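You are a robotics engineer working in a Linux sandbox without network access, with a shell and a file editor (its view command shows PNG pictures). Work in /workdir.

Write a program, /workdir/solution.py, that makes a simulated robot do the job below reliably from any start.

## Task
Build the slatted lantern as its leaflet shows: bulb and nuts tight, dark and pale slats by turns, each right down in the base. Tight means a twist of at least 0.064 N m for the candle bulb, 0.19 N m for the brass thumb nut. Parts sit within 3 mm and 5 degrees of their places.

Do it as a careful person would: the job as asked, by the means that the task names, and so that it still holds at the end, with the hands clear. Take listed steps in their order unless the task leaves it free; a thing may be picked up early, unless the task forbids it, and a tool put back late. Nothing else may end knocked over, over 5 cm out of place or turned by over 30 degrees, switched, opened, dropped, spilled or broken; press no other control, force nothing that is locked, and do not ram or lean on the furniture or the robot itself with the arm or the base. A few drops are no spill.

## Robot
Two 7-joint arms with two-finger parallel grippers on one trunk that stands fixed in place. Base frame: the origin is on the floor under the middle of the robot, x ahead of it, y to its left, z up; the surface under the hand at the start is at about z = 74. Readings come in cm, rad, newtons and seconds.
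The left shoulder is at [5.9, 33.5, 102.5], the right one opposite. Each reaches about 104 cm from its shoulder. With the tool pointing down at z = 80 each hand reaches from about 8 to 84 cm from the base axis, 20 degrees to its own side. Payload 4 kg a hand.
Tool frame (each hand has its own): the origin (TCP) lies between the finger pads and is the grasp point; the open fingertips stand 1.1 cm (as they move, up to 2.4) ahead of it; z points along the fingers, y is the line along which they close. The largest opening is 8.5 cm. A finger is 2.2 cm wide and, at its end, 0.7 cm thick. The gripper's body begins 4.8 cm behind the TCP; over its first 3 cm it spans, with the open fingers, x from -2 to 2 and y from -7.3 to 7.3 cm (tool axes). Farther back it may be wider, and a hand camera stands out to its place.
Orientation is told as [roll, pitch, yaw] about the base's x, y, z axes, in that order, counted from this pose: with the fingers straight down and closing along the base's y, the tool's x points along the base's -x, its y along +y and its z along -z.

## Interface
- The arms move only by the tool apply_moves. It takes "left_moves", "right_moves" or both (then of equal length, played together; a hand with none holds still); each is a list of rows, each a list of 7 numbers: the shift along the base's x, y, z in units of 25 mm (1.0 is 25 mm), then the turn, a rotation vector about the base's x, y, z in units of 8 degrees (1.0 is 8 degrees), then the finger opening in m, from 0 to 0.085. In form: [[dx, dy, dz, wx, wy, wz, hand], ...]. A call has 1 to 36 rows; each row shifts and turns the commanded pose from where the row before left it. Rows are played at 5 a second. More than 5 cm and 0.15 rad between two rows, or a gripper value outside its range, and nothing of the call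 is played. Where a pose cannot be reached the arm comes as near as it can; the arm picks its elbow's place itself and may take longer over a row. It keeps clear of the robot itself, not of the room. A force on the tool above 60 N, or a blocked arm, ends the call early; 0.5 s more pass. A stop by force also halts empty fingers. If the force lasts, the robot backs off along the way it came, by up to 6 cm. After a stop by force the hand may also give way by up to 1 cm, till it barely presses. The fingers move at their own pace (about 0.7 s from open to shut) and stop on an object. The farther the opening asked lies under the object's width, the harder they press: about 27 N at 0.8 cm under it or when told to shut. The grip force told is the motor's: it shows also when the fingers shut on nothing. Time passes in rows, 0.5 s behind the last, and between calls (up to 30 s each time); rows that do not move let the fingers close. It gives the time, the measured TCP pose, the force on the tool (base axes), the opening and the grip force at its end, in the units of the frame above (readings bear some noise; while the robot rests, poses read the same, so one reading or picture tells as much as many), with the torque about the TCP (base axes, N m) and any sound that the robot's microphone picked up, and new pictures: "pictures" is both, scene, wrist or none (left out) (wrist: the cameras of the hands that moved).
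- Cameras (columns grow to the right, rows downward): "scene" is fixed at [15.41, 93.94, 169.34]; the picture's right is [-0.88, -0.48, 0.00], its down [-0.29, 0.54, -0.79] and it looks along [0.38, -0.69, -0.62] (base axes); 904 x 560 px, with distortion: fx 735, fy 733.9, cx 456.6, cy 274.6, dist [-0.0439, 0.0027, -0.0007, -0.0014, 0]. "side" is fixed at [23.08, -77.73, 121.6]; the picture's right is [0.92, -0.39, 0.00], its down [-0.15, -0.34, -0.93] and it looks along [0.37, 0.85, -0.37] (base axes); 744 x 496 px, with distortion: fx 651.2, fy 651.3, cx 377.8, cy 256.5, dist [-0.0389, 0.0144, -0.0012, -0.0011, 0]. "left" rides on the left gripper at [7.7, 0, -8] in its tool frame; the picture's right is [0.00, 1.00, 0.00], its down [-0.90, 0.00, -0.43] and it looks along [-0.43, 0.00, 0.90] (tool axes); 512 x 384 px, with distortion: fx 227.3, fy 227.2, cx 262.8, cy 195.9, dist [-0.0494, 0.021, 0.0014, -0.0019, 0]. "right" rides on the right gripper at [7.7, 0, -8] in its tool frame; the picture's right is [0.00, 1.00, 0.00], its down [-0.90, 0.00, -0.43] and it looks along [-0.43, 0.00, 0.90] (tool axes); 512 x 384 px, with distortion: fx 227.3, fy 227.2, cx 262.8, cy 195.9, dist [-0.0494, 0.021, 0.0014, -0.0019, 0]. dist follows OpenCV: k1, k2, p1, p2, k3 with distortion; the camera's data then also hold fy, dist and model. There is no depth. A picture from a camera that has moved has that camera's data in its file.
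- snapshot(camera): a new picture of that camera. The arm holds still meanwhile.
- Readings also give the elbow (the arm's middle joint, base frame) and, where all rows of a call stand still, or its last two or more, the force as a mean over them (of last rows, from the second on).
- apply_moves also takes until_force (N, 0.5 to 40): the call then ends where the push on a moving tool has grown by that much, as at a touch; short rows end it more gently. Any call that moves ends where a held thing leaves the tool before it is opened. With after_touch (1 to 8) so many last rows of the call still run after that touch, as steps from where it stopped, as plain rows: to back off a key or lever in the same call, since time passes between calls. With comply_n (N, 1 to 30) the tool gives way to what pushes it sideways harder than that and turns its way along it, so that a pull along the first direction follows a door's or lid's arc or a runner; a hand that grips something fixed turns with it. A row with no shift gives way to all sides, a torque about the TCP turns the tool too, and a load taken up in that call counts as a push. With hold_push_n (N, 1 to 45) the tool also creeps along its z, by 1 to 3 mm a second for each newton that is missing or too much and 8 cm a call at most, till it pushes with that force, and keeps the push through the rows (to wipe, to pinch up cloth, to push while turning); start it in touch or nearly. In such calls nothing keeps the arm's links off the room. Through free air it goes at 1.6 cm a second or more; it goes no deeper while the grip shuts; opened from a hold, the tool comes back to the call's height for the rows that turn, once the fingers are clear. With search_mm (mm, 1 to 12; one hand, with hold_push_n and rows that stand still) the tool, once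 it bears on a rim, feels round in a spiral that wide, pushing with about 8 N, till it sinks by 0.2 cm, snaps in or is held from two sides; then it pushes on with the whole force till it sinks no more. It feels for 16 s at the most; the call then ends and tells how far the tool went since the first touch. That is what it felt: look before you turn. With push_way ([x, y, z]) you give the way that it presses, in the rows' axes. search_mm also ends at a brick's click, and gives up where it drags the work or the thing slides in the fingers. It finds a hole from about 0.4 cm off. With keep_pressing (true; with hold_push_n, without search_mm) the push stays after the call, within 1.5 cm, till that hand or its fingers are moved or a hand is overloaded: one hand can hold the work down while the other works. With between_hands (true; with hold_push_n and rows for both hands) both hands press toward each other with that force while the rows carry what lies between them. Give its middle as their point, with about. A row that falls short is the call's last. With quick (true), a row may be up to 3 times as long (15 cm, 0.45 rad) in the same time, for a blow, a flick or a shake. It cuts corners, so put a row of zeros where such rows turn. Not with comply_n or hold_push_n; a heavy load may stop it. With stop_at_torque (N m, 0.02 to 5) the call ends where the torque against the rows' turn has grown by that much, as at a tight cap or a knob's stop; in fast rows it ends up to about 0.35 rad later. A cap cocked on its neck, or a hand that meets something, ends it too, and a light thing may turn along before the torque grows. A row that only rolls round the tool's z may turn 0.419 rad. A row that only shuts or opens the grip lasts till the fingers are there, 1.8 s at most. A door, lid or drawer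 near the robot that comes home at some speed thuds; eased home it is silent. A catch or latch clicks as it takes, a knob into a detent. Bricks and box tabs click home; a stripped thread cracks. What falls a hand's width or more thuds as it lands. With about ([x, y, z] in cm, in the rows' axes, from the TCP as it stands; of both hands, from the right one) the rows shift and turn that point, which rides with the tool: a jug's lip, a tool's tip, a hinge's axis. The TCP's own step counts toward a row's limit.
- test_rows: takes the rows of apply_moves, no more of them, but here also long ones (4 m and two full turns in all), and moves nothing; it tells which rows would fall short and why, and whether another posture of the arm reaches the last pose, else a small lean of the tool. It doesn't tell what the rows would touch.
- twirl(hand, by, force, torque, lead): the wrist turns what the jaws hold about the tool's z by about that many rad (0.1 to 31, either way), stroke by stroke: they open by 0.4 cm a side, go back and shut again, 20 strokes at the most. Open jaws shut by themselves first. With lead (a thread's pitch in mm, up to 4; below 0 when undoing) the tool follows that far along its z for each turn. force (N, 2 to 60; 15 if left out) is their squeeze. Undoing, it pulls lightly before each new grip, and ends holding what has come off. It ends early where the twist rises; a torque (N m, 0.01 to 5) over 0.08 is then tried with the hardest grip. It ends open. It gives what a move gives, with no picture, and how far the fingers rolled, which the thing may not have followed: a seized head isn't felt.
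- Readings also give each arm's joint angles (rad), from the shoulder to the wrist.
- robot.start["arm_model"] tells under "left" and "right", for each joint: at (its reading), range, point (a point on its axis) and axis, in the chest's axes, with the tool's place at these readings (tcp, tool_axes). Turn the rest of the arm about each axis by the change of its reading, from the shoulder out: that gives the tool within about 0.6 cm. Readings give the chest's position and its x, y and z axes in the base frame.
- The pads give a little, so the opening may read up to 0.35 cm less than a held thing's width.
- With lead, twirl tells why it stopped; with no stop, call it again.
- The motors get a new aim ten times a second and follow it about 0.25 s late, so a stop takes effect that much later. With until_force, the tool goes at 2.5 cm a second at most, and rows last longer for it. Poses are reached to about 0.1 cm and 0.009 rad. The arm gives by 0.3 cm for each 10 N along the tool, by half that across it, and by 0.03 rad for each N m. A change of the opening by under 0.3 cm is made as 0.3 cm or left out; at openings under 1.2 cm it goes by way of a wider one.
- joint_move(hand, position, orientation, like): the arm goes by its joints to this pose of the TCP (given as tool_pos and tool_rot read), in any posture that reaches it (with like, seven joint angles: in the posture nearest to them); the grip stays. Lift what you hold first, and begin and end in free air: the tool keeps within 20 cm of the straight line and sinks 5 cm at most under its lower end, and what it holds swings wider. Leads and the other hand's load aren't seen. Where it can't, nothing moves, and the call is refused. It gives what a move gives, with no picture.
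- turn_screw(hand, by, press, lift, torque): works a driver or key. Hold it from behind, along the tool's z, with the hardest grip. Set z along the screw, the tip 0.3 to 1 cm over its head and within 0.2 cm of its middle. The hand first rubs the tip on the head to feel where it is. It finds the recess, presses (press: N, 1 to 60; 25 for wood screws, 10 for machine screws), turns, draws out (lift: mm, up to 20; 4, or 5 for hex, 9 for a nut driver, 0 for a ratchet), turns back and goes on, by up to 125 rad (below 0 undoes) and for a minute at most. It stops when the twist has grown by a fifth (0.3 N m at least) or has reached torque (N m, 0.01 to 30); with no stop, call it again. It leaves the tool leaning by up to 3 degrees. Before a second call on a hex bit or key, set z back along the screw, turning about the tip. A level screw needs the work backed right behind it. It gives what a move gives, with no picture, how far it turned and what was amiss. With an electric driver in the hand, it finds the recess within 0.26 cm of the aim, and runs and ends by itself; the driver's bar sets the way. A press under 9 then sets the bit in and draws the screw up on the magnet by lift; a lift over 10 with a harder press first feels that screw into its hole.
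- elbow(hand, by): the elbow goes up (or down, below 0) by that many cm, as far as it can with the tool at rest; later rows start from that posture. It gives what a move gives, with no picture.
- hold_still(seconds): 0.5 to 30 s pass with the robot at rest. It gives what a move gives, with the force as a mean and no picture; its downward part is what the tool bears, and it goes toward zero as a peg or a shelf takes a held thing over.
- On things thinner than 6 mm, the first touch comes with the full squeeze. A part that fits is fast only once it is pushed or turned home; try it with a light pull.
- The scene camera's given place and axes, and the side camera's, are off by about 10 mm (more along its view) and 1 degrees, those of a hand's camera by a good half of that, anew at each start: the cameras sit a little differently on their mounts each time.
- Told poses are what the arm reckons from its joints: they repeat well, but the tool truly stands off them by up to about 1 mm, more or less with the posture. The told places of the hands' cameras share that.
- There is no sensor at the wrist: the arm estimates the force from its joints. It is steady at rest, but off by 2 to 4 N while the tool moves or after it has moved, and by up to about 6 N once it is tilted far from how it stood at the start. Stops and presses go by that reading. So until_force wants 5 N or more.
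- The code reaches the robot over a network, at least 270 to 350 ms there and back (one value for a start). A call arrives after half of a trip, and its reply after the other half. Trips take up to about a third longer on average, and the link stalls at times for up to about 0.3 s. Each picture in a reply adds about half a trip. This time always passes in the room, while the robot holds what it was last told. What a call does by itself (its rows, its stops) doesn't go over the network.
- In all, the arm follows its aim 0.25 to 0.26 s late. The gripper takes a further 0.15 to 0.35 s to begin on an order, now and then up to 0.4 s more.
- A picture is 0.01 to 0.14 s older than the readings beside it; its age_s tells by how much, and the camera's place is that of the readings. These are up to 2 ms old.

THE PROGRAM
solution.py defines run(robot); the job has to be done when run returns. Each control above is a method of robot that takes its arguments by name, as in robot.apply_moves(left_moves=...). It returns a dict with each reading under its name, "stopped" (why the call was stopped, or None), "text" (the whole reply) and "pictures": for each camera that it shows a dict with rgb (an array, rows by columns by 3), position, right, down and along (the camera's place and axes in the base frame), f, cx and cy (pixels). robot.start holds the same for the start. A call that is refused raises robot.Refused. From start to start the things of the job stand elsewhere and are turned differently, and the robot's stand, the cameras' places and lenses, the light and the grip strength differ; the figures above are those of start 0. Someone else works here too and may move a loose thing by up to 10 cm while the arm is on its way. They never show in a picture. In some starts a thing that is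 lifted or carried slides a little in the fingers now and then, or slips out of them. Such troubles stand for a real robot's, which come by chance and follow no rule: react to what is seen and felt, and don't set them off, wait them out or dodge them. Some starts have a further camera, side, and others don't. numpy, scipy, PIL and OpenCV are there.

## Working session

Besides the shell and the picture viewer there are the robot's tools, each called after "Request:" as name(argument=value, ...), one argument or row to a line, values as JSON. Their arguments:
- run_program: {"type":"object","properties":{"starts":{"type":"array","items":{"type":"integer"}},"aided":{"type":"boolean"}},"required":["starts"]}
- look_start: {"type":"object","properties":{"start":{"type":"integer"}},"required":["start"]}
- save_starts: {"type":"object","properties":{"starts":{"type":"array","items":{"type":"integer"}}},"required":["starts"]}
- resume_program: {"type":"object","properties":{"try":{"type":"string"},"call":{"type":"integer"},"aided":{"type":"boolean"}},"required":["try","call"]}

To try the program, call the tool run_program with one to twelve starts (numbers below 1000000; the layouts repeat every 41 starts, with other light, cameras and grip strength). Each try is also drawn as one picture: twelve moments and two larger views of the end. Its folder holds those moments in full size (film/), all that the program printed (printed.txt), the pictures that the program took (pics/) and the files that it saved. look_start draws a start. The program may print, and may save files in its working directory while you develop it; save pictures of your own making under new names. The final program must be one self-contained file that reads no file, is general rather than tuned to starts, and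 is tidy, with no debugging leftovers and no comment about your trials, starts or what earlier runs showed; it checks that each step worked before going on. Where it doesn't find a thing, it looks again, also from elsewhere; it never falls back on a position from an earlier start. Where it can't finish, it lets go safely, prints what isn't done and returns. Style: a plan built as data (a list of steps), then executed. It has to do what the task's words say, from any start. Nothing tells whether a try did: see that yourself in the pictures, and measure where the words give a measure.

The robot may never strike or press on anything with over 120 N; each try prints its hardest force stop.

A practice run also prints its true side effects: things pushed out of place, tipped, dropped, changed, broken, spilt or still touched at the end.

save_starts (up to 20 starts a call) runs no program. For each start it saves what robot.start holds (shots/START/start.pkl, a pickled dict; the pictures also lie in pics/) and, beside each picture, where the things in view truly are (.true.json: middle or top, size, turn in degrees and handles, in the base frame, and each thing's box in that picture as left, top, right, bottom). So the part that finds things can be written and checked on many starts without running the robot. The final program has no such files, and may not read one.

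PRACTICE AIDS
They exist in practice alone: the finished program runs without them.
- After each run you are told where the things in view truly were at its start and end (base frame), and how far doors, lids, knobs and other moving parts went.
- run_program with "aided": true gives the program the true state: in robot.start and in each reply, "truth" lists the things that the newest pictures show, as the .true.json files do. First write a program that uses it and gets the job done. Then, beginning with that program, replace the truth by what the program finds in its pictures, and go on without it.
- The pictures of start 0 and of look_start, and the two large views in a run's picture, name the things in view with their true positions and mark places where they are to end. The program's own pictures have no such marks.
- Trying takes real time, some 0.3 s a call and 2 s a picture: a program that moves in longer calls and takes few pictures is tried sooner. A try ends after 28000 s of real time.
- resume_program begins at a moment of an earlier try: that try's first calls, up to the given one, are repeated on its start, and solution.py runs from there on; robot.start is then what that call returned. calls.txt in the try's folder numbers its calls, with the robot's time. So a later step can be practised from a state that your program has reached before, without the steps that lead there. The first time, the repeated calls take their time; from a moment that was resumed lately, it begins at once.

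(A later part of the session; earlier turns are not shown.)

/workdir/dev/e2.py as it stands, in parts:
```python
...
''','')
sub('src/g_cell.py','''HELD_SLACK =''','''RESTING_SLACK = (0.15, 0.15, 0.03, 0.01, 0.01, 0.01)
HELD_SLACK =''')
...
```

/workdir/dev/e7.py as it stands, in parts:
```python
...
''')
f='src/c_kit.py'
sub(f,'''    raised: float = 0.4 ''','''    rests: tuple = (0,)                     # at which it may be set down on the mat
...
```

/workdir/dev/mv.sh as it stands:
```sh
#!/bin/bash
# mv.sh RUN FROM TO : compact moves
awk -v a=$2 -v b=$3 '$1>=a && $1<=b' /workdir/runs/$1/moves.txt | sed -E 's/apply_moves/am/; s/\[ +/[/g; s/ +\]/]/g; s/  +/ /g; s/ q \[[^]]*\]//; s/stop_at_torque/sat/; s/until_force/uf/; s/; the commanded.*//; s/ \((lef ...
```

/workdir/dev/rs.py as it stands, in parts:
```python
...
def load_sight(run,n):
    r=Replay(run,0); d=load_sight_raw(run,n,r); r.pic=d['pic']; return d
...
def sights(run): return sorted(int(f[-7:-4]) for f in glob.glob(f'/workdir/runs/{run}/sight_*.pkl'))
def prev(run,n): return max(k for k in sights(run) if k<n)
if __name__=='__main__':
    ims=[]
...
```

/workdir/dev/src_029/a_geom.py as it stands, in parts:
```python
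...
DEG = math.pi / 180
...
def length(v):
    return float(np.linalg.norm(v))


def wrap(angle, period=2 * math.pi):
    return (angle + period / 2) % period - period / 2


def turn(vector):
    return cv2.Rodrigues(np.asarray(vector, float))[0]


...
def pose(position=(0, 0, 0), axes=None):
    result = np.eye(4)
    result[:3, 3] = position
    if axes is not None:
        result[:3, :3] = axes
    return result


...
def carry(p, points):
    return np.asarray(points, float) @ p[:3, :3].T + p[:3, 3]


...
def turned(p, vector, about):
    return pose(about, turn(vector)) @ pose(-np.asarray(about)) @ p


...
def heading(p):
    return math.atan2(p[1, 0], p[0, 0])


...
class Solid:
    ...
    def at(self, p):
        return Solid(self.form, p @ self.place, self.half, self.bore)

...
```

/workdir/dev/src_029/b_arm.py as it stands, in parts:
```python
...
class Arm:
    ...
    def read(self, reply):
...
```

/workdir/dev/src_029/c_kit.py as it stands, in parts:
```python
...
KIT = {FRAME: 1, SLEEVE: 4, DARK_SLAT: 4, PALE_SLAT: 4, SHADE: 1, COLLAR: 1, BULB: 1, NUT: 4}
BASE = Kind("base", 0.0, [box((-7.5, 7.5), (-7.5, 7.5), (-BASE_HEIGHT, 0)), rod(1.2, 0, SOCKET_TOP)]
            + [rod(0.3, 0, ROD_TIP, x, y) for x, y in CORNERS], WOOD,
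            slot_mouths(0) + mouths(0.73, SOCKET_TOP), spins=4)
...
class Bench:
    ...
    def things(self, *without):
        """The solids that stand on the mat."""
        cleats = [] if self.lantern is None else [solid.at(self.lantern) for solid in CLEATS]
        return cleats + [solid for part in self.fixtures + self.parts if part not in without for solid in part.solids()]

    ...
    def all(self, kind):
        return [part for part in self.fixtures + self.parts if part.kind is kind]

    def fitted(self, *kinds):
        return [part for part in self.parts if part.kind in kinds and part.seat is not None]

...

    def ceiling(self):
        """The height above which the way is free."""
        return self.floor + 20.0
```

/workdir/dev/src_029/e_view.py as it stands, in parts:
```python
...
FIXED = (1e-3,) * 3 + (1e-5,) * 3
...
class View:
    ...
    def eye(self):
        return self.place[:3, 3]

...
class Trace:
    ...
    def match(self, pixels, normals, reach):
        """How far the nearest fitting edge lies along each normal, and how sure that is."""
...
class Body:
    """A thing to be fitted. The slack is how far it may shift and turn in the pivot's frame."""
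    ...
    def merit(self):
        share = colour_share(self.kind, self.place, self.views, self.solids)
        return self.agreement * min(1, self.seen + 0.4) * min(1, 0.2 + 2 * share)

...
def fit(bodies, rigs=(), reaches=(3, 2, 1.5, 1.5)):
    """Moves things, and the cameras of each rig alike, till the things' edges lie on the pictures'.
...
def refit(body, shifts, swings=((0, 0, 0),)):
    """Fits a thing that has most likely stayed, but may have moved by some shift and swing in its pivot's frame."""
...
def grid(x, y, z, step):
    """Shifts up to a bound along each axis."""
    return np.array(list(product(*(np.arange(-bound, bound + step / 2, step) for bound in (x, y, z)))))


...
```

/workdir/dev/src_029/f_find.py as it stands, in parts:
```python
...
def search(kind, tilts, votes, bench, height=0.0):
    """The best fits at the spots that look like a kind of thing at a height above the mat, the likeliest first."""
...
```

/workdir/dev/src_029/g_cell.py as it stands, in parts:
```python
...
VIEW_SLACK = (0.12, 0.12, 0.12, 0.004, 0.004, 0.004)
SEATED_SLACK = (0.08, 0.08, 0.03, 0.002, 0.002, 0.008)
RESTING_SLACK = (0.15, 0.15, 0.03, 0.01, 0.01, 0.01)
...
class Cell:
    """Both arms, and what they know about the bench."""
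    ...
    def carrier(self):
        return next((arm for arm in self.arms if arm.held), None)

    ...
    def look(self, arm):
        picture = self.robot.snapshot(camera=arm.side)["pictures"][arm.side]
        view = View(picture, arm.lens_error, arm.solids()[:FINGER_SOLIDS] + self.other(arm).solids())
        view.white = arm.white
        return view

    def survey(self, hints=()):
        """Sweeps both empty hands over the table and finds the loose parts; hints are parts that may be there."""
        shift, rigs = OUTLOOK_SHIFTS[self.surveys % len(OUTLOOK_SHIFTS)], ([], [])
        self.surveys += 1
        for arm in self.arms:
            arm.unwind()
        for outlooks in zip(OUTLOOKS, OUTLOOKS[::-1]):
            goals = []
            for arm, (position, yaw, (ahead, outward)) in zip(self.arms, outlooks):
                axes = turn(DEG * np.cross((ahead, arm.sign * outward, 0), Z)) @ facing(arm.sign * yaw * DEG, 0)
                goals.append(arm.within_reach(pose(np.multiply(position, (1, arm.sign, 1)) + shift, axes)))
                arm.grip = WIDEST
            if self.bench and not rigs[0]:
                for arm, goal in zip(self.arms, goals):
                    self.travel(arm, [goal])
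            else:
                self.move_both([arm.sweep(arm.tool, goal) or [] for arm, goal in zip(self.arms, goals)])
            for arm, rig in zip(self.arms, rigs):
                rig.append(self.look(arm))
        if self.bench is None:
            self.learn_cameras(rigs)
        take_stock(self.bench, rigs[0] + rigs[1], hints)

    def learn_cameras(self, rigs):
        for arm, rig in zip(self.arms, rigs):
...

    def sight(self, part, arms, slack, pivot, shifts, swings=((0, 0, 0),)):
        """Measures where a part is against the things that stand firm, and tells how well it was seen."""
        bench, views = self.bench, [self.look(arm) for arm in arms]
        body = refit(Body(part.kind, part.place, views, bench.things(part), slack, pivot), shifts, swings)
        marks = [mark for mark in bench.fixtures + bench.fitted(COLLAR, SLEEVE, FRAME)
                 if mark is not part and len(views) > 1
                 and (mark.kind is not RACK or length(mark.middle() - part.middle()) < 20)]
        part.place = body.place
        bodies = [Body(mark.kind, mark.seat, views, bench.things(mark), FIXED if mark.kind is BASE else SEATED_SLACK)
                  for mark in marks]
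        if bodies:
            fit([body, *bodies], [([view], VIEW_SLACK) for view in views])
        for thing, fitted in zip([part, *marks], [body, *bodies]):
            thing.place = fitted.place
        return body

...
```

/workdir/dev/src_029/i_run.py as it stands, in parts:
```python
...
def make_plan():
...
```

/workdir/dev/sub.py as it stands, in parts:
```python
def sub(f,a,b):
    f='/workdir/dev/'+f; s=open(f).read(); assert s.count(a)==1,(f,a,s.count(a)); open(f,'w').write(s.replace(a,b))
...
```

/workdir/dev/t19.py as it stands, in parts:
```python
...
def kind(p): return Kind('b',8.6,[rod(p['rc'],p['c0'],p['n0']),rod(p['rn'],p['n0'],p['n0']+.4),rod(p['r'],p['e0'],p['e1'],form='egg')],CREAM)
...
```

```bash
cd /workdir/dev; cut -c1-210 ../runs/030_start122/log.txt | head -40; echo ......; ./lg 029_start122 1 4 | cut -c1-200 | head -90
```

```text
    sight 508 lr thumb nut: [60.99  6.82 92.26] ax [0.4 0.7] tilt 0.8 hd -0.6 moved [-0.1   0.01  0.11] 0.6deg merit 0.65 agr 0.65 seen 1.89 cpu 0.4 | top frame off [ 0.24 -0.12 -0.01] -0.3
on thread True
    sight 520 lr thumb nut: [60.88  6.78 92.41] ax [0.3 0.1] tilt 0.3 hd -0.6 moved [-0.41  0.02  0.43] 0.3deg merit 0.75 agr 0.75 seen 2.00 cpu 0.3 | top frame off [ 0.27 -0.03  0.01] -0.4
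the thumb nut is not seen in its place
  RECOVER 520
    survey cpu 2 lantern [67.1   0.97 77.52] ax [0. 0.] tilt 0.0 hd 0.0
      dark slat [ 64.69 -31.59  75.61] ax [0.1 2.3] tilt 2.3 hd 0.2 0.61
      dark slat [ 55.67 -21.34  75.6 ] ax [0.4 0.5] tilt 0.7 hd -178.7 0.46
      dark slat [ 55.64 -31.43  75.6 ] ax [0.6 0.4] tilt 0.7 hd -179.8 0.45
      dark slat [ 64.62 -36.42  75.56] ax [0.7 0.5] tilt 0.9 hd 0.7 0.44
      pale slat [ 64.62 -26.23  75.55] ax [ 0.5 -0.4] tilt 0.7 hd 0.2 0.47
      pale slat [ 55.61 -26.33  75.57] ax [ 0.9 -0. ] tilt 0.9 hd 179.4 0.47
      pale slat [ 64.63 -21.25  75.49] ax [ 0.7 -0.2] tilt 0.7 hd 0.4 0.43
      pale slat [ 56.43 -36.73  75.61] ax [-0.6  1.3] tilt 1.5 hd -179.6 0.26
      thumb nut [49.46 -7.76 74.02] ax [0. 0.] tilt 0.0 hd 0.0 0.77
      thumb nut [61.03  6.89 92.08] ax [0.  0.2] tilt 0.2 hd 0.0 0.74
      bulb holder [ 61.6  -13.63  75.17] ax [ 0.6 -0.2] tilt 0.6 hd 0.0 0.77
STEP 14 call 545 t=1334.8 real 118: nut onto the near left rod
    pick 545 left [61.03  6.9  94.81] yaw 30 lean 0 held [0.   0.   2.72] yaw 0 lean 0 open 4.2 cost 0.02
    sight 547 l thumb nut: [61.04  6.89 92.08] ax [0.1 0.3] tilt 0.3 hd 0.0 moved [0.01 0.   0.  ] 0.1deg merit 0.73 agr 0.73 seen 1.00 cpu 0.1
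nut onto the near left rod: the nut is on its thread already
  RECOVER 555
    survey cpu 4 lantern [67.1   0.97 77.52] ax [0. 0.] tilt 0.0 hd 0.0
      dark slat [ 64.68 -36.67  75.56] ax [0.  2.6] tilt 2.6 hd -0.0 0.72
      dark slat [ 55.76 -21.64  75.62] ax [-0.1  2.5] tilt 2.5 hd -179.5 0.70
      dark slat [ 64.74 -31.69  75.63] ax [-0.1  2.6] tilt 2.6 hd -0.2 0.57
      dark slat [ 55.74 -31.38  75.57] ax [-0.5  0.2] tilt 0.5 hd -179.7 0.36
      pale slat [ 55.71 -26.34  75.54] ax [-0.1  0. ] tilt 0.1 hd 179.5 0.53
      pale slat [ 64.7  -21.3   75.36] ax [0.2 0.3] tilt 0.3 hd 0.5 0.50
      pale slat [ 64.48 -26.07  75.52] ax [ 1.4 -0.9] tilt 1.6 hd 0.2 0.42
      thumb nut [49.44 -7.79 74.02] ax [0. 0.] tilt 0.0 hd 0.0 0.72
      pale slat [ 55.66 -36.67  75.61] ax [-0.   2.7] tilt 2.7 hd -179.7 0.70
      bulb holder [ 61.6  -13.63  75.17] ax [ 0.6 -0.2] tilt 0.6 hd 0.0 0.77
STEP 15 call 580 t=1393.0 real 196: screw the near left nut tight
    stroke left 21 [61.29  6.77 94.44] yaw -60 lean 0 cpu 0.1
    is_tight 602-610 -> True 0.36
    sight 613 lr thumb nut: [61.33  6.81 91.39] ax [ 0.1 -0.3] tilt 0.3 hd 0.0 moved [ 0.03  0.04 -0.13] 0.3deg merit 0.74 agr 0.74 seen 1.83 cpu 0.3 | top frame off [-0.07 -0.04  0.02] -0.7
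The nut bears 0.36 N m.
......
STEP 1 call 21 t=29.3 real 124: collar over the socket
 pick 21 left [51.46 31.94 77.44] yaw 30 lean 15 open 7.46 cost 0.36
 sight 23 l collar: [51.75 32.11 75.12] ax [-0. -0.] hd -0.0 moved [0.02 0.01 -0.] 0.0deg merit 0.74 seen 1.00
 sight 25 l collar: [51.86 32.16 75.13] ax [-0. -0.1] hd 0.0 moved [0.11 0.06 0.01] 0.1deg merit 0.64 seen 1.00
 sight 32 l collar: [67.17 0.95 95.16] ax [2.1 -0.] hd 0.3 moved [-0.03 -0.04 0.1] 2.2deg merit 0.43 seen 1.00
 watch 33 [70.94 -13.69 92.52] yaw 105 lean 35
 sight 36 lr collar: [66.96 0.93 81.71] ax [1.1 0.3] hd -0.3 moved [-0.13 -0.01 -0.02] 0.9deg merit 0.61 seen 1.70
 steer 37 x1 miss [0.06 -0.01 0.08] ax [0.34 0.21] tool [66.96 1.01 83.88] yaw -0 lean 16
 lower 38 short 0.92 miss [0.01 0.01] f [1.4 -0.7 -1.7] op 5.64 TOUCH
 sight 40 lr collar: [67.12 0.98 78.5] ax [2.3 -0.1] hd -0.3 moved [0.01 0. 0.06] 1.9deg merit 0.63 seen 1.47
 lower 42 short 0.06 miss [-0.19 0.14] f [-0.1 1.2 3.] op 5.64 
 sight 44 lr collar: [66.98 1.05 77.54] ax [2.4 0.4] hd -1.6 moved [0.07 -0.06 -0.04] 0.7deg merit 0.47 seen 1.30
 sight 48 lr collar: [67.04 1.04 77.56] ax [0.2 0.7] hd -1.6 moved [-0.06 0.07 0.04] 0.7deg merit 0.73 seen 1.69
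STEP 2 call 48 t=111.4 real 267: bulb into the socket
 shove ('right', 8.5, '[59.82 -14.14 77.57] yaw -150 lean 0', array([2.12, 2.12, 0.]))
 survey lantern [67.1 0.97 77.52] ax [0. 0.] hd 0.0
 pick 79 right [66.34 -17.3 78.79] yaw -96 lean 17 open 3.1500000000000004 cost 1.70
 sight 81 r bulb: [66.09 -18.43 76.99] ax [6.8 82.8] hd 173.2 moved [-0.12 0.03 -0.] 0.4deg merit 0.69 seen 1.00
 sight 83 r bulb: [66.1 -18.51 77.01] ax [6.8 82.7] hd 173.1 moved [0.01 -0.08 0.02] 0.1deg merit 0.36 seen 1.00
 meet 87 right 1 [48.24 -3.05 105.12] yaw -120 lean 30 | take [50.77 1.34 107.55] yaw -120 lean 45 | grip [0. 0. 6.49] yaw 0 lean 0 3.45
 sight 89 r bulb: [48.42 -2.97 103.56] ax [21.1 38.7] hd -120.6 moved [-0.12 -0.21 0.59] 1.0deg merit 0.45 seen 1.00
 sight 93 lr bulb: [48.47 -3.17 103.52] ax [23.1 42.6] hd -121.3 moved [0.04 -0.2 -0.04] 5.2deg merit 0.61 seen 2.00 
 sight 96 lr bulb: [48.41 -3.17 103.6] ax [23.2 43.2] hd -121.1 moved [-0.06 0. 0.08] 0.7deg merit 0.60 seen 2.00 
 sight 104 l bulb: [67.81 0.65 95.17] ax [-6.7 2.4] hd -0.0 moved [0.14 -0.02 -0.04] 1.4deg merit 0.53 seen 1.00
 watch 105 [52.06 1. 95.5] yaw -0 lean 35
 sight 108 lr bulb: [67.09 0.81 81.09] ax [-0.7 0.3] hd 0.1 moved [-0.16 -0.11 0.05] 1.0deg merit 0.58 seen 1.91 
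 steer 113 x5 miss [0.06 -0.04 -0.02] ax [0.37 0.03] tool [67.26 1.03 87.61] yaw 15 lean 1
 lower 114 short 1.05 miss [0.14 -0.07] f [1.2 1.1 1.4] op 3.49 TOUCH
 sight 116 lr bulb: [67.23 0.9 80.61] ax [-0. 0.] hd 0.0 moved [-0.01 -0. 0.04] 0.3deg merit 0.55 seen 1.92 
 sight 119 lr bulb: [67.17 0.93 81.16] ax [0.1 -0.1] hd 0.0 moved [0.02 0.02 0.03] 0.1deg merit 0.60 seen 1.93 
 steer 120 x1 miss [0.03 -0.04 0.02] ax [0.02 -0.09] tool [67.21 1.02 87.58] yaw 15 lean 1
 lower 121 short 0.08 miss [-0.32 -0.03] f [-4.6 2.1 2.9] op 3.49 TOUCH
 sight 123 lr bulb: [67.04 0.97 79.6] ax [-1.6 -0.3] hd -0.1 moved [0.27 0.04 0.01] 2.1deg merit 0.58 seen 1.64 
STEP 3 call 123 t=270.4 real 500: screw the bulb tight
 twirl 124 fingers rolled: 13.09 | strokes: 5 ['stopped', 'text', 'time', 'chest position', 'chest axes', 'fingers rolled', 'strokes', 'pictures']
 twirl 125 fingers rolled: 5.62 | strokes: 4 | stopped: the twist at the wrist rose to the torque asked for ['stopped', 'text', 'time', 'chest position', 'chest axes', 'fingers rolled', 'str
 twirl 126 fingers rolled: 0.035 | strokes: 2 | stopped: the twist at the wrist rose to the torque asked for ['stopped', 'text', 'time', 'chest position', 'chest axes', 'fingers rolled', 'st
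 sight 129 lr bulb: [66.99 0.92 78.77] ax [0.3 0.5] hd -0.1 moved [-0.11 -0.05 0.15] 0.6deg merit 0.67 seen 1.76 
The bulb bears 0.10 N m.
STEP 4 call 129 t=389.9 real 773: shade into the collar
```

```bash
cd /workdir/dev; python - <<'EOF'
import re
for l in open('/workdir/runs/029_start122/moves.txt'):
    m=re.search(r' f \[(.*?)\]',l)
    if not m: continue
    n=int(l.split()[0]); F=[float(x) for x in m[1].split(',')]
    if n<507 and ((F[0]**2+F[1]**2)**.5>5.5 or 'stopped' in l and 'asked' not in l): print(re.sub(r' q \[.*?\]','',l)[:250].rstrip())
EOF
```

```text
41 t=104.6 apply_moves l 2 {'hold_push_n': 10, 'search_mm': 4, 'push_way': [0, 0, -1]} [66.7   1.19 79.81] yaw -2 lean 16 f [1.8, 0.1, -1.1] tq [-0.11, 0.07, 0.03] op 5.64 sq 26.1 the left tool went since the first touch: [-0.23, 0.23, 0.01] | stoppe
86 t=209.7 apply_moves r 1  [ 66.76 -17.33  78.84] yaw -97 lean 17 f [11.2, 1.3, -1.5] tq [-0.15, -0.11, 0.18] op 1.32 sq 22.3
302 t=727.7 apply_moves l 2 {'hold_push_n': 10, 'search_mm': 4, 'push_way': [0, 0, -1]} [60.97  1.03 92.43] yaw 89 lean 1 f [1.0, -0.9, -0.1] tq [0.24, 0.26, 0.23] op 3.49 sq 30.4 the left tool went since the first touch: [-0.13, -0.03, -1.0] | stopp
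338 t=799.6 apply_moves l 2 {'hold_push_n': 10, 'search_mm': 3, 'push_way': [0, 0, -1]} [72.37  6.61 94.64] yaw 2 lean 16 f [6.1, 1.2, 4.2] tq [0.04, -0.04, -0.06] op 2.56 sq 28.2 the left tool went since the first touch: [-0.11, -0.07, -0.49]
435 t=1076.6 apply_moves r 10 {'quick': True} [72.33 -4.47 94.57] yaw 135 lean 25 f [-5.7, -1.4, -1.5] tq [-0.39, -0.23, 0.01] op 2.37 sq 30.7
445 t=1120.2 apply_moves r 10 {'quick': True} [72.29 -4.41 94.54] yaw 135 lean 25 f [-5.4, -1.4, -2.2] tq [-0.54, -0.05, 0.14] op 2.37 sq 24.0
463 t=1182.9 apply_moves r 1 {'quick': True} [72.34 -4.36 94.45] yaw 135 lean 25 f [-5.9, -1.7, -1.6] tq [-0.34, -0.23, 0.02] op 2.37 sq 26.7
505 t=1277.1 apply_moves l 2 {'hold_push_n': 10, 'search_mm': 3, 'push_way': [0, 0, -1]} [60.96  7.08 94.72] yaw 30 lean 0 f [6.4, -3.6, 8.0] tq [-0.04, 0.24, 0.01] op 2.37 sq 29.4 the left tool went since the first touch: [-0.37, 0.24, -0.35]
506 t=1278.7 apply_moves l 4 {'until_force': 11} [60.96  6.93 94.69] yaw 29 lean 1 f [4.0, -3.9, 13.7] tq [-0.01, 0.08, 0.08] op 2.37 sq 29.6
```

```bash
cd /workdir/dev; W=220 ./mv.sh 029_start122 48 58; W=220 ./mv.sh 029_start122 79 90; grep -n "bulb holder\|candle bulb \[" ../runs/029_start122/log.txt | head; for r in 029_start115 029_start116 029_start109 029_start110 029_start112 029_start114 029_start118 028_start108 028_start111 028_start113 028_start261; do echo $r $(grep -m1 -o "lantern \[[^]]*\]" ../runs/$r/log.txt); done
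```

```text
48 snap right 25
49 t=125.0 am l 13 [45.14 44. 102.92] yaw 30 lean 0 f [1.0 -0.7 0.9] tq [0.1 0.18 0.14] op 6.57 sq 0.0 
50 t=129.9 am r 20 [59.85 -14.3 97.35] yaw -150 lean 0 f [0.7 -1.0 -1.5] tq [0.03 0.38 0.0] op 8.53 sq 0.1 
51 t=132.6 am r 9 [59.77 -14.04 82.29] yaw -150 lean 0 f [0.2 0.8 -1.6] tq [-0.08 0.15 0.09] op 8.53 sq 0.1 
52 t=135.3 am r 5 {'uf': 12} [59.9 -14.15 77.6] yaw -150 lean 0 f [0.1 0.0 -0.8] tq [-0.1 0.1 0.15] op 8.53 sq 0.0 
53 t=138.3 am r 11 {'uf': 9} [61.84 -12. 77.59] yaw -150 lean 0 f [-0.4 -0.9 -1.4] tq [-0.15 -0.1 0.18] op 8.53 sq 0.0 
54 t=139.2 am r 1 [61.56 -12.38 77.62] yaw -150 lean 0 f [-1.3 -0.4 -1.7] tq [0.02 -0.02 0.09] op 8.53 sq 0.1 
55 t=142.3 am r 11 [61.52 -12.29 97.3] yaw -150 lean 0 f [-0.3 -0.3 -2.9] tq [-0.07 0.02 -0.06] op 8.53 sq 0.2 
56 t=148.3 am l 22 [47.95 46.03 105.57] yaw -165 lean 10 f [-0.1 0.3 0.8] tq [0.01 0.04 0.05] op 8.53 sq 0.1 
57 t=153.5 am l 22 [50.81 48.03 108.14] yaw 0 lean 20 f [4.5 1.2 0.4] tq [-0.19 0.74 -0.24] op 8.53 sq 0.0 
58 t=158.9 am r 23 [51.01 -20.18 108.1] yaw 25 lean 8 f [0.1 -0.5 -0.6] tq [0.04 0.01 0.09] op 8.53 sq 0.0 
79 snap right 39
80 t=200.4 am r 17 [66.32 -17.34 97.54] yaw -96 lean 17 f [-0.8 0.6 -2.1] tq [-0.46 -0.15 0.01] op 3.12 sq 0.1 
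81 snap right 40
82 t=203.5 am r 9 [66.25 -17.23 82.64] yaw -97 lean 17 f [-1.5 -0.7 -1.0] tq [-0.13 -0.3 0.06] op 3.12 sq 0.0 
83 snap right 41
84 t=205.8 am r 1 [66.21 -17.46 82.66] yaw -97 lean 17 f [-1.5 1.3 -1.6] tq [-0.46 -0.26 0.15] op 3.12 sq 0.0 
85 t=208.2 am r 4 {'uf': 12} [66.21 -17.31 78.77] yaw -97 lean 17 f [0.5 -0.2 -1.2] tq [-0.11 -0.06 0.02] op 3.12 sq 0.1 
86 t=209.7 am r 1 [66.76 -17.33 78.84] yaw -97 lean 17 f [11.2 1.3 -1.5] tq [-0.15 -0.11 0.18] op 1.32 sq 22.3 
87 t=212.7 am r 11 [66.18 -17.31 98.69] yaw -97 lean 17 f [-0.5 1.2 -3.0] tq [-0.4 0.05 0.34] op 1.32 sq 22.0 
88 t=215.9 am r 9 [48.29 -3.17 105.13] yaw -120 lean 30 f [-0.3 -2.1 -1.8] tq [0.31 -0.12 0.25] op 1.32 sq 21.6 
89 snap right 42
90 t=221.3 am l 20 [52.23 16.59 110.29] yaw 111 lean 25 f [1.7 0.5 -0.4] tq [-0.13 0.28 -0.06] op 4.4 sq 0.0 
6:      candle bulb [ 64.48 -18.42  77.56] ax [18.7 69.6] tilt 98.0 hd 161.3 0.69
11:      bulb holder [ 61.57 -13.57  75.17] ax [ 0.6 -0.2] tilt 0.6 hd 0.0 0.77
46:      candle bulb [ 66.21 -18.46  76.99] ax [ 6.4 83.1] tilt 92.5 hd 173.6 0.66
47:      bulb holder [ 61.65 -13.61  75.18] ax [ 0.6 -0.2] tilt 0.6 hd 0.0 0.77
276:      bulb holder [ 61.57 -13.57  75.17] ax [ 0.6 -0.2] tilt 0.6 hd 0.0 0.77
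029_start115 lantern [66.89 -9.05 77.51]
029_start116 lantern [67. 0.95 77.59]
029_start109 lantern [67.09 0.96 77.6 ]
029_start110 lantern [67.14 1.01 77.64]
029_start112 lantern [66.89 -3.96 77.58]
029_start114 lantern [66.97 1.04 77.75]
029_start118 lantern [67.02 1.03 77.52]
028_start108 lantern [67.01 5.96 77.49]
028_start111 lantern [66.99 5.88 77.52]
028_start113 lantern [67.07 5.87 77.58]
028_start261 lantern [66.99 1.03 77.56]
```

```bash
cd /workdir/dev; export OMP_NUM_THREADS=1; R=029_start122; H=2 W=300 S=500 C=3 python rs.py $R:81 $R:83 $R:89 | cut -c1-120; ls ../runs/$R/film
```

```text
029_start122:81 candle bulb [ 66.09 -18.43  76.99] ax [ 6.8 82.8] tilt 92.5 hd 173.2 merit 0.69 agr 0.69 seen 1.00 ['/wo
029_start122:83 candle bulb [ 66.1  -18.51  77.01] ax [ 6.8 82.7] tilt 92.6 hd 173.1 merit 0.36 agr 0.36 seen 1.00 ['/wo
029_start122:89 candle bulb [ 48.42  -2.97 103.56] ax [21.1 38.7] tilt 46.2 hd -120.6 merit 0.45 agr 0.45 seen 1.00 ['/w
00_0s.png
01_71s.png
02_105s.png
03_168s.png
04_241s.png
05_419s.png
06_516s.png
07_717s.png
08_985s.png
09_1290s.png
10_1431s.png
11_1669s.png
```

View /workdir/v/rs.png

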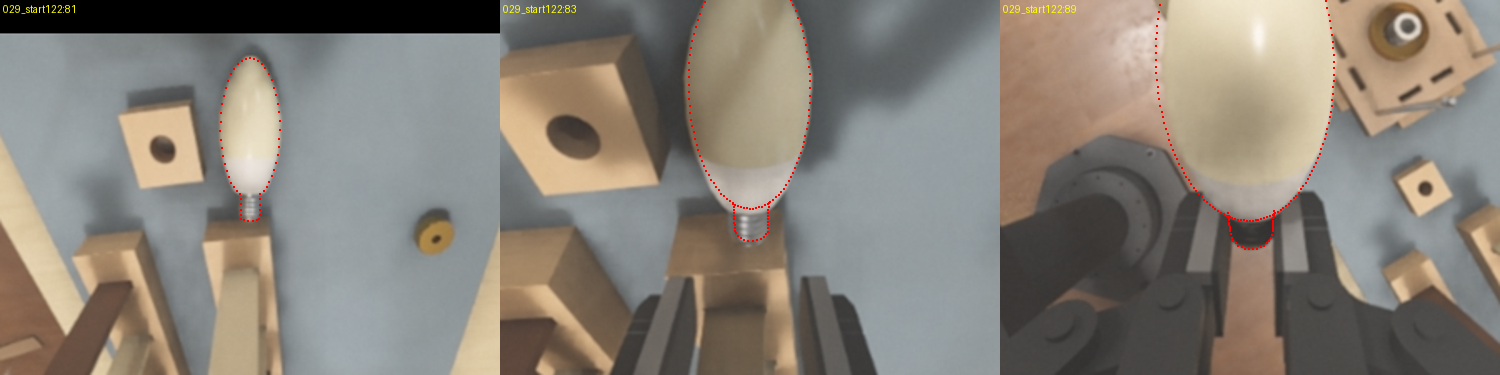

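```bash
cd /workdir/dev; export OMP_NUM_THREADS=1; cat > t69.py <<'EOF'
# where does the base appear in each sighting, against where it is thought to be
s=open('rs.py').read(); exec(s[:s.index("if __name__")])
def where(c,views):
    b=c.bench; base=b.all(BASE)[0]
    body=Body(BASE,base.seat,views,b.things(base),(0.5,0.5,0.03,0.002,0.002,0.02))
    stay=replace(body,slack=FIXED); fit([stay],reaches=(2,1.5))
    r=refit(body,grid(1.2,1.2,0,0.1))
    return (r.place-base.seat)[:3,3],wrap(heading(r.place)-heading(base.seat))/DEG,r.agreement,stay.agreement,r.seen
for run in sys.argv[1:]:
    for n in sights(run):
        d=load_sight(run,n); c=d['cell']
        if len(d['arms'])<2: continue
        t=time.time(); V=[c.look(a) for a in c.arms]
        if c.carrier(): c.carrier().held.part.place=d['part'].place
        w=where(c,V); print(run,n,d['part'].kind.name,w[0][:2],'yaw %.1f agr %.2f (stay %.2f) seen %.2f'%w[1:],'%.2fs'%(time.time()-t),flush=True)
EOF
(timeout 500 python t69.py 029_start109 029_start110 > o1.txt 2>&1 &); timeout 500 python t69.py 029_start122 > o2.txt 2>&1; cat o2.txt | cut -c13-
```

```text
 34 brass collar [0.01 0.03] yaw 0.0 agr 0.67 (stay 0.59) seen 1.31 0.34s
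 38 brass collar [0.06 0.  ] yaw 0.1 agr 0.68 (stay 0.41) seen 1.19 0.31s
 42 brass collar [-0.05  0.1 ] yaw 0.1 agr 0.66 (stay 0.45) seen 1.18 0.26s
 46 brass collar [-0.07  0.11] yaw 0.0 agr 0.75 (stay 0.53) seen 1.87 0.27s
 91 candle bulb [-0.27  0.09] yaw -0.2 agr 0.81 (stay 0.45) seen 0.91 0.19s
 94 candle bulb [-0.26  0.1 ] yaw -0.2 agr 0.76 (stay 0.44) seen 0.88 0.18s
 106 candle bulb [-0.42  0.06] yaw -0.3 agr 0.67 (stay 0.37) seen 1.51 0.25s
 114 candle bulb [-0.39  0.06] yaw -0.3 agr 0.67 (stay 0.37) seen 1.47 0.26s
 117 candle bulb [-0.39  0.06] yaw -0.3 agr 0.66 (stay 0.37) seen 1.51 0.26s
 121 candle bulb [-0.25  0.02] yaw -0.3 agr 0.66 (stay 0.45) seen 1.37 0.28s
 127 candle bulb [-0.34 -0.01] yaw -1.4 agr 0.73 (stay 0.35) seen 1.84 0.28s
 142 opal shade [-0.29 -0.03] yaw -1.5 agr 0.76 (stay 0.31) seen 1.73 0.30s
 146 opal shade [-0.29 -0.02] yaw -1.4 agr 0.76 (stay 0.27) seen 1.40 0.30s
 150 opal shade [-0.29 -0.04] yaw -1.4 agr 0.78 (stay 0.31) seen 1.56 0.31s
 164 corner sleeve [-0.26 -0.05] yaw -1.5 agr 0.76 (stay 0.31) seen 1.14 0.28s
 171 corner sleeve [-0.27 -0.06] yaw -1.5 agr 0.78 (stay 0.30) seen 1.12 0.29s
 174 corner sleeve [-0.27 -0.05] yaw -1.4 agr 0.77 (stay 0.31) seen 1.14 0.27s
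 178 corner sleeve [-0.26 -0.02] yaw -1.3 agr 0.73 (stay 0.28) seen 0.82 0.28s
 182 corner sleeve [-0.26 -0.05] yaw -1.4 agr 0.76 (stay 0.29) seen 0.94 0.27s
 200 corner sleeve [-0.31 -0.05] yaw -1.2 agr 0.72 (stay 0.26) seen 0.98 0.25s
 205 corner sleeve [-0.31 -0.04] yaw -1.3 agr 0.74 (stay 0.28) seen 0.97 0.25s
 208 corner sleeve [-0.31 -0.06] yaw -1.3 agr 0.75 (stay 0.27) seen 0.98 0.27s
 213 corner sleeve [-0.31 -0.06] yaw -1.3 agr 0.76 (stay 0.26) seen 0.97 0.28s
 217 corner sleeve [-0.26 -0.08] yaw -0.8 agr 0.75 (stay 0.28) seen 0.72 0.28s
 221 corner sleeve [-0.25 -0.08] yaw -0.7 agr 0.74 (stay 0.27) seen 0.77 0.27s
 233 corner sleeve [-0.24 -0.04] yaw -0.9 agr 0.78 (stay 0.30) seen 1.07 0.25s
 241 corner sleeve [-0.24 -0.06] yaw -0.9 agr 0.78 (stay 0.29) seen 1.06 0.26s
 245 corner sleeve [-0.23 -0.05] yaw -0.7 agr 0.71 (stay 0.22) seen 0.79 0.26s
 249 corner sleeve [-0.23 -0.04] yaw -0.7 agr 0.74 (stay 0.26) seen 0.90 0.26s
 265 corner sleeve [-0.27 -0.06] yaw -0.6 agr 0.78 (stay 0.40) seen 0.98 0.25s
 270 corner sleeve [-0.27 -0.06] yaw -0.6 agr 0.77 (stay 0.40) seen 0.97 0.26s
 274 corner sleeve [-0.21 -0.07] yaw -0.3 agr 0.75 (stay 0.41) seen 0.72 0.26s
 278 corner sleeve [-0.23 -0.1 ] yaw -0.3 agr 0.71 (stay 0.37) seen 0.82 0.25s
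 293 top frame [-0.11 -0.06] yaw -0.2 agr 0.70 (stay 0.55) seen 0.46 0.24s
 299 top frame [-0.13 -0.03] yaw -0.3 agr 0.70 (stay 0.56) seen 0.43 0.25s
 303 top frame [-0.19 -0.01] yaw -0.6 agr 0.58 (stay 0.47) seen 0.54 0.26s
 307 top frame [-0.21 -0.02] yaw -0.9 agr 0.64 (stay 0.46) seen 0.61 0.25s
 323 thumb nut [-0.24 -0.12] yaw -0.5 agr 0.62 (stay 0.26) seen 0.38 0.25s
 327 thumb nut [-0.24 -0.13] yaw -0.3 agr 0.61 (stay 0.27) seen 0.38 0.25s
 331 thumb nut [-0.23 -0.1 ] yaw -0.5 agr 0.58 (stay 0.28) seen 0.42 0.24s
 335 thumb nut [-0.23 -0.1 ] yaw -0.5 agr 0.59 (stay 0.26) seen 0.38 0.25s
 339 thumb nut [-0.24 -0.11] yaw -0.5 agr 0.62 (stay 0.23) seen 0.37 0.26s
 343 thumb nut [-0.25 -0.11] yaw -0.5 agr 0.60 (stay 0.27) seen 0.40 0.26s
 389 thumb nut [-0.27 -0.11] yaw -0.7 agr 0.60 (stay 0.21) seen 0.47 0.23s
 405 thumb nut [-0.29 -0.1 ] yaw -0.8 agr 0.60 (stay 0.26) seen 0.37 0.26s
 408 thumb nut [-0.3  -0.12] yaw -0.8 agr 0.60 (stay 0.23) seen 0.35 0.22s
 412 thumb nut [-0.29 -0.06] yaw -0.8 agr 0.60 (stay 0.30) seen 0.38 0.22s
 416 thumb nut [-0.29 -0.12] yaw -0.8 agr 0.59 (stay 0.23) seen 0.35 0.23s
 420 thumb nut [-0.21 -0.19] yaw 0.2 agr 0.60 (stay 0.25) seen 0.32 0.23s
 424 thumb nut [-0.22 -0.15] yaw 0.3 agr 0.62 (stay 0.25) seen 0.33 0.23s
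 475 thumb nut [-0.21 -0.04] yaw -0.1 agr 0.68 (stay 0.41) seen 0.46 0.21s
 490 thumb nut [-0.13  0.01] yaw -0.3 agr 0.66 (stay 0.53) seen 0.53 0.24s
 494 thumb nut [-0.15  0.03] yaw -0.3 agr 0.63 (stay 0.47) seen 0.53 0.24s
 498 thumb nut [-0.18  0.02] yaw -0.3 agr 0.61 (stay 0.47) seen 0.55 0.22s
 502 thumb nut [-0.12  0.01] yaw -0.3 agr 0.66 (stay 0.53) seen 0.52 0.21s
 506 thumb nut [-0.28  0.09] yaw -0.6 agr 0.62 (stay 0.37) seen 0.52 0.21s
 510 thumb nut [-0.29  0.09] yaw -0.6 agr 0.60 (stay 0.35) seen 0.53 0.21s
 514 thumb nut [-0.28  0.07] yaw -0.6 agr 0.62 (stay 0.37) seen 0.55 0.22s
 518 thumb nut [-0.29  0.06] yaw -0.6 agr 0.63 (stay 0.37) seen 0.55 0.24s
 522 thumb nut [-0.29  0.08] yaw -0.6 agr 0.58 (stay 0.36) seen 0.53 0.25s
 526 thumb nut [-0.27  0.12] yaw -0.5 agr 0.55 (stay 0.37) seen 0.54 0.23s
 535 thumb nut [-0.17 -0.01] yaw -0.2 agr 0.51 (stay 0.43) seen 0.43 0.24s
 544 thumb nut [-0.27  0.05] yaw -0.6 agr 0.66 (stay 0.37) seen 0.56 0.26s
 548 thumb nut [-0.27  0.06] yaw -0.6 agr 0.65 (stay 0.37) seen 0.56 0.24s
 552 thumb nut [-0.26  0.05] yaw -0.7 agr 0.68 (stay 0.37) seen 0.59 0.24s
 557 thumb nut [-0.26  0.02] yaw -0.6 agr 0.67 (stay 0.38) seen 0.57 0.22s
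 561 thumb nut [-0.2   0.07] yaw -0.9 agr 0.63 (stay 0.40) seen 0.56 0.24s
 565 thumb nut [-0.22  0.07] yaw -0.6 agr 0.58 (stay 0.40) seen 0.55 0.24s
 576 thumb nut [-0.04  0.02] yaw -0.8 agr 0.29 (stay 0.27) seen 0.58 0.25s
 586 thumb nut [-0.46  0.19] yaw -1.5 agr 0.34 (stay 0.21) seen 0.59 0.27s
 594 thumb nut [-0.46  0.19] yaw -0.5 agr 0.29 (stay 0.17) seen 0.61 0.26s
 598 thumb nut [-0.49  0.18] yaw -2.8 agr 0.42 (stay 0.21) seen 0.61 0.23s
 607 thumb nut [-0.53 -0.08] yaw 0.2 agr 0.22 (stay 0.14) seen 0.40 0.23s
 611 thumb nut [ 0.28 -0.01] yaw -0.4 agr 0.17 (stay 0.14) seen 0.34 0.24s
 655 thumb nut [-0.58  0.54] yaw -2.6 agr 0.33 (stay 0.18) seen 0.80 0.25s
 663 thumb nut [-0.12  0.11] yaw 0.6 agr 0.19 (stay 0.15) seen 0.57 0.23s
 667 thumb nut [-0.59  0.47] yaw -2.0 agr 0.30 (stay 0.15) seen 0.85 0.26s
 675 thumb nut [-1.09  0.64] yaw -1.2 agr 0.27 (stay 0.15) seen 1.07 0.25s
 679 thumb nut [-0.68  0.47] yaw -0.5 agr 0.35 (stay 0.24) seen 0.77 0.24s
 683 thumb nut [-0.58  0.08] yaw -1.4 agr 0.32 (stay 0.20) seen 0.61 0.26s
 687 thumb nut [-1.11  0.41] yaw -0.4 agr 0.28 (stay 0.19) seen 1.06 0.27s
 691 thumb nut [-0.1  -0.13] yaw -0.3 agr 0.30 (stay 0.19) seen 0.52 0.26s
 695 thumb nut [-0.32 -0.18] yaw -0.4 agr 0.29 (stay 0.10) seen 0.53 0.26s
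 699 thumb nut [-0.73  0.03] yaw -1.5 agr 0.27 (stay 0.17) seen 0.72 0.25s
 709 thumb nut [ 0.62 -0.05] yaw 0.6 agr 0.25 (stay 0.15) seen 0.15 0.19s
 714 thumb nut [ 0.22 -0.12] yaw -0.4 agr 0.15 (stay 0.14) seen 0.13 0.23s
```

```bash
cd /workdir/dev; export OMP_NUM_THREADS=1; (timeout 560 python t69.py 029_start115 029_start116 029_start112 029_start114 029_start118 > o3.txt 2>&1 &); timeout 560 python t69.py 028_start108 028_start111 028_start113 028_start261 023_start106 > o4.txt 2>&1; sleep 20; cat > t70.py <<'EOF'
import re,numpy as np,collections
R=collections.defaultdict(list)
for f in ('o1.txt','o3.txt','o4.txt'):
    for l in open(f):
        m=re.match(r'(\S+) (\d+) (.*?) \[\s*(\S+)\s+(\S+?)\s*\] yaw (\S+) agr (\S+) \(stay (\S+)\) seen (\S+)',l)
        if m: R[m[1]].append((m[3],int(m[2]),*map(float,m.groups()[3:])))
for r,v in R.items():
    a=np.array([x[2:] for x in v]); ok=a[:,3]>0.55; d=np.hypot(a[:,0],a[:,1])
    print(r,len(a),ok.sum(),'median',np.median(a[ok,:3],0).round(2),'d pct',np.percentile(d[ok],[50,90,100]).round(2),'yaw',a[ok,2].min(),a[ok,2].max(),'| >0.2:',[(x[0][-5:],x[1],x[2],x[3],x[5],x[7]) for x,o,dd in zip(v,ok,d) if o and dd>0.2][:5])
EOF
python t70.py
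```

```text
029_start109 79 64 median [ 0.08  0.02 -0.55] d pct [0.11 0.21 0.28] yaw -1.2 0.1 | >0.2: [('leeve', 110, 0.21, -0.02, 0.71, 1.15), ('leeve', 120, 0.21, -0.01, 0.68, 0.96), ('leeve', 169, 0.19, 0.08, 0.63, 1.13), ('b nut', 261, 0.25, 0.05, 0.58, 0.43), ('b nut', 265, 0.28, 0.04, 0.57, 0.42)]
029_start110 75 65 median [ 0.05 -0.01  0.  ] d pct [0.07 0.11 0.18] yaw -1.2 0.5 | >0.2: []
029_start115 95 86 median [ 0.04  0.01 -0.8 ] d pct [0.06 0.11 0.23] yaw -1.2 0.1 | >0.2: [('ollar', 56, 0.16, -0.13, 0.73, 0.51), ('ollar', 59, 0.17, -0.14, 0.76, 0.47), ('ollar', 70, 0.18, -0.15, 0.74, 0.54), ('ollar', 73, 0.17, -0.13, 0.76, 0.47)]
029_start116 74 67 median [-0.03  0.01 -0.8 ] d pct [0.07 0.15 0.28] yaw -1.5 0.4 | >0.2: [('b nut', 512, 0.28, -0.04, 0.58, 0.5)]
029_start112 80 68 median [-0.01  0.02 -0.75] d pct [0.06 0.12 0.16] yaw -1.2 0.1 | >0.2: []
029_start114 72 62 median [ 0.02 -0.04 -0.25] d pct [0.07 0.13 0.17] yaw -1.1 0.7 | >0.2: []
029_start118 74 70 median [-0.    0.01 -0.8 ] d pct [0.06 0.14 0.18] yaw -1.3 0.2 | >0.2: []
028_start108 71 65 median [ 0.04  0.04 -0.6 ] d pct [0.07 0.1  0.13] yaw -1.0 0.2 | >0.2: []
028_start111 83 77 median [ 0.04  0.01 -0.4 ] d pct [0.07 0.12 0.17] yaw -1.5 0.3 | >0.2: []
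028_start113 78 72 median [ 0.03  0.02 -0.6 ] d pct [0.07 0.15 0.18] yaw -1.3 -0.0 | >0.2: []
028_start261 97 93 median [ 0.03  0.02 -0.5 ] d pct [0.08 0.16 0.26] yaw -1.0 0.6 | >0.2: [('b nut', 243, 0.22, 0.14, 0.62, 0.4), ('b nut', 247, 0.23, 0.12, 0.62, 0.42)]
023_start106 92 85 median [-0.03  0.05 -0.3 ] d pct [0.08 0.13 0.18] yaw -1.0 0.8 | >0.2: []
```

```bash
cd /workdir/dev; export OMP_NUM_THREADS=1; cat > ed6.py <<'EOF'
from sub import *
C,G='src/c_kit.py','src/g_cell.py'
sub(C,'''    def ceiling(self):''','''    def shift_mat(self, shift, swing):
        """Takes the mat as shifted with all that is on it, and the lantern as swung between its cleats as well."""
        slide = pose(shift)
        self.mat, self.stands = self.mat.at(slide), [solid.at(slide) for solid in self.stands]
        self.lantern, twist = slide @ self.lantern, turned(slide, swing * Z, self.lantern[:3, 3] + shift)
        self.lantern = self.lantern @ pose(axes=turn(swing * Z))
        for part in self.fixtures + self.parts:
            move = twist if part.kind is BASE or part in self.fitted(*KIT) else slide
            part.place, part.seat = move @ part.place, None if part.seat is None else move @ part.seat

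    def ceiling(self):''')
sub(C,'''        self.mat, self.stands = self.mat.at(slide), [solid.at(slide) for solid in self.stands]
        self.lantern, twist = slide @ self.lantern, turned(slide, swing * Z, self.lantern[:3, 3] + shift)
        self.lantern = self.lantern @ pose(axes=turn(swing * Z))
''','''        twist = slide @ turned(np.eye(4), swing * Z, self.lantern[:3, 3])
        self.mat, self.stands = self.mat.at(slide), [solid.at(slide) for solid in self.stands]
        self.lantern = twist @ self.lantern
''')
sub(G,'''    def sight(self, part, arms''','''    def follow_base(self, views):
        """Keeps track of the base, which has play between its cleats and may get pushed along with the mat."""
        bench = self.bench
        body = refit(Body(BASE, bench.lantern, views, bench.things(*bench.all(BASE)), BASE_SLACK), grid(1, 1, 0, 0.1))
        if body.agreement > 0.55:
            shift = (body.place - bench.lantern)[:3, 3] * (1, 1, 0)
            trust = min(body.seen * (GAIN + length(shift)), 1)
            bench.shift_mat(trust * shift, trust * wrap(heading(body.place) - heading(bench.lantern)))

    def sight(self, part, arms''')
sub(G,'''        body = refit(Body(part.kind, part.place, views, bench.things(part), slack, pivot), shifts, swings)
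''','''        body = refit(Body(part.kind, part.place, views, bench.things(part), slack, pivot), shifts, swings)
        part.place = body.place
        if len(views) > 1:
            self.follow_base(views)
''')
sub(G,'''        part.place = body.place
        bodies = [''','''        bodies = [''')
sub(G,'''            self.learn_cameras(rigs)
''','''            self.learn_cameras(rigs)
        else:
            self.follow_base(rigs[0] + rigs[1])
''')
sub(G,'''SEATED_SLACK =''','''BASE_SLACK = (0.5, 0.5, 0.03, 0.002, 0.002, 0.02)
GAIN = 0.4
SEATED_SLACK =''')
EOF
python ed6.py; cat > t71.py <<'EOF'
# replay of the two-camera sightings with and without following the base
s=open('rs.py').read(); exec(s[:s.index("if __name__")])
PLAN=make_plan(); fb=Cell.follow_base; out=[]
for run in sys.argv[2:]:
    track={g:None for g in (0,0.4,1.0)}
    for n in sights(run):
        for g in track:
            d=load_sight(run,n); c=d['cell']; b=c.bench
            if len(d['arms'])<2: break
            GAIN=g; Cell.follow_base=fb if g else lambda *a:None
            if g and track[g] is not None:
                keep=d['part'].place; b.shift_mat((track[g]-b.lantern)[:3,3],wrap(heading(track[g])-heading(b.lantern)))
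                if c.carrier(): d['part'].place=keep
            body=c.sight(d['part'],c.arms,*d['args'],**d['kw']); track[g]=b.lantern
            seat=PLAN[c.number].seat
            if seat is None: continue
            goal=seat.goal(b); m=(d['part'].place-goal)[:3,3]
            top=(carry(d['part'].place,d['part'].kind.height*Z)-carry(goal,d['part'].kind.height*Z))[:2]
            out.append(dict(run=run,n=n,g=g,kind=d['part'].kind.name,held=bool(c.carrier()),miss=m,top=top,merit=body.merit(),step=c.number,yaw=heading(b.lantern)/DEG,lan=b.lantern[:3,3].copy(),home=seat.home,gate=seat.gate,touch=c.carrier() and c.carrier().force[2]))
    pickle.dump(out,open(sys.argv[1],'wb'))
EOF
nohup python t71.py r1.pkl 029_start122 029_start109 029_start110 029_start115 029_start116 029_start112 > o1.txt 2>&1 &
nohup python t71.py r2.pkl 029_start114 029_start118 028_start108 028_start111 028_start113 028_start261 > o2.txt 2>&1 &
sleep 560; cat o1.txt o2.txt; ls -la r1.pkl r2.pkl
```

```text
-rw-r--r-- 1 agent agent 298726 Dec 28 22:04 r1.pkl
-rw-r--r-- 1 agent agent 334219 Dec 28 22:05 r2.pkl
```

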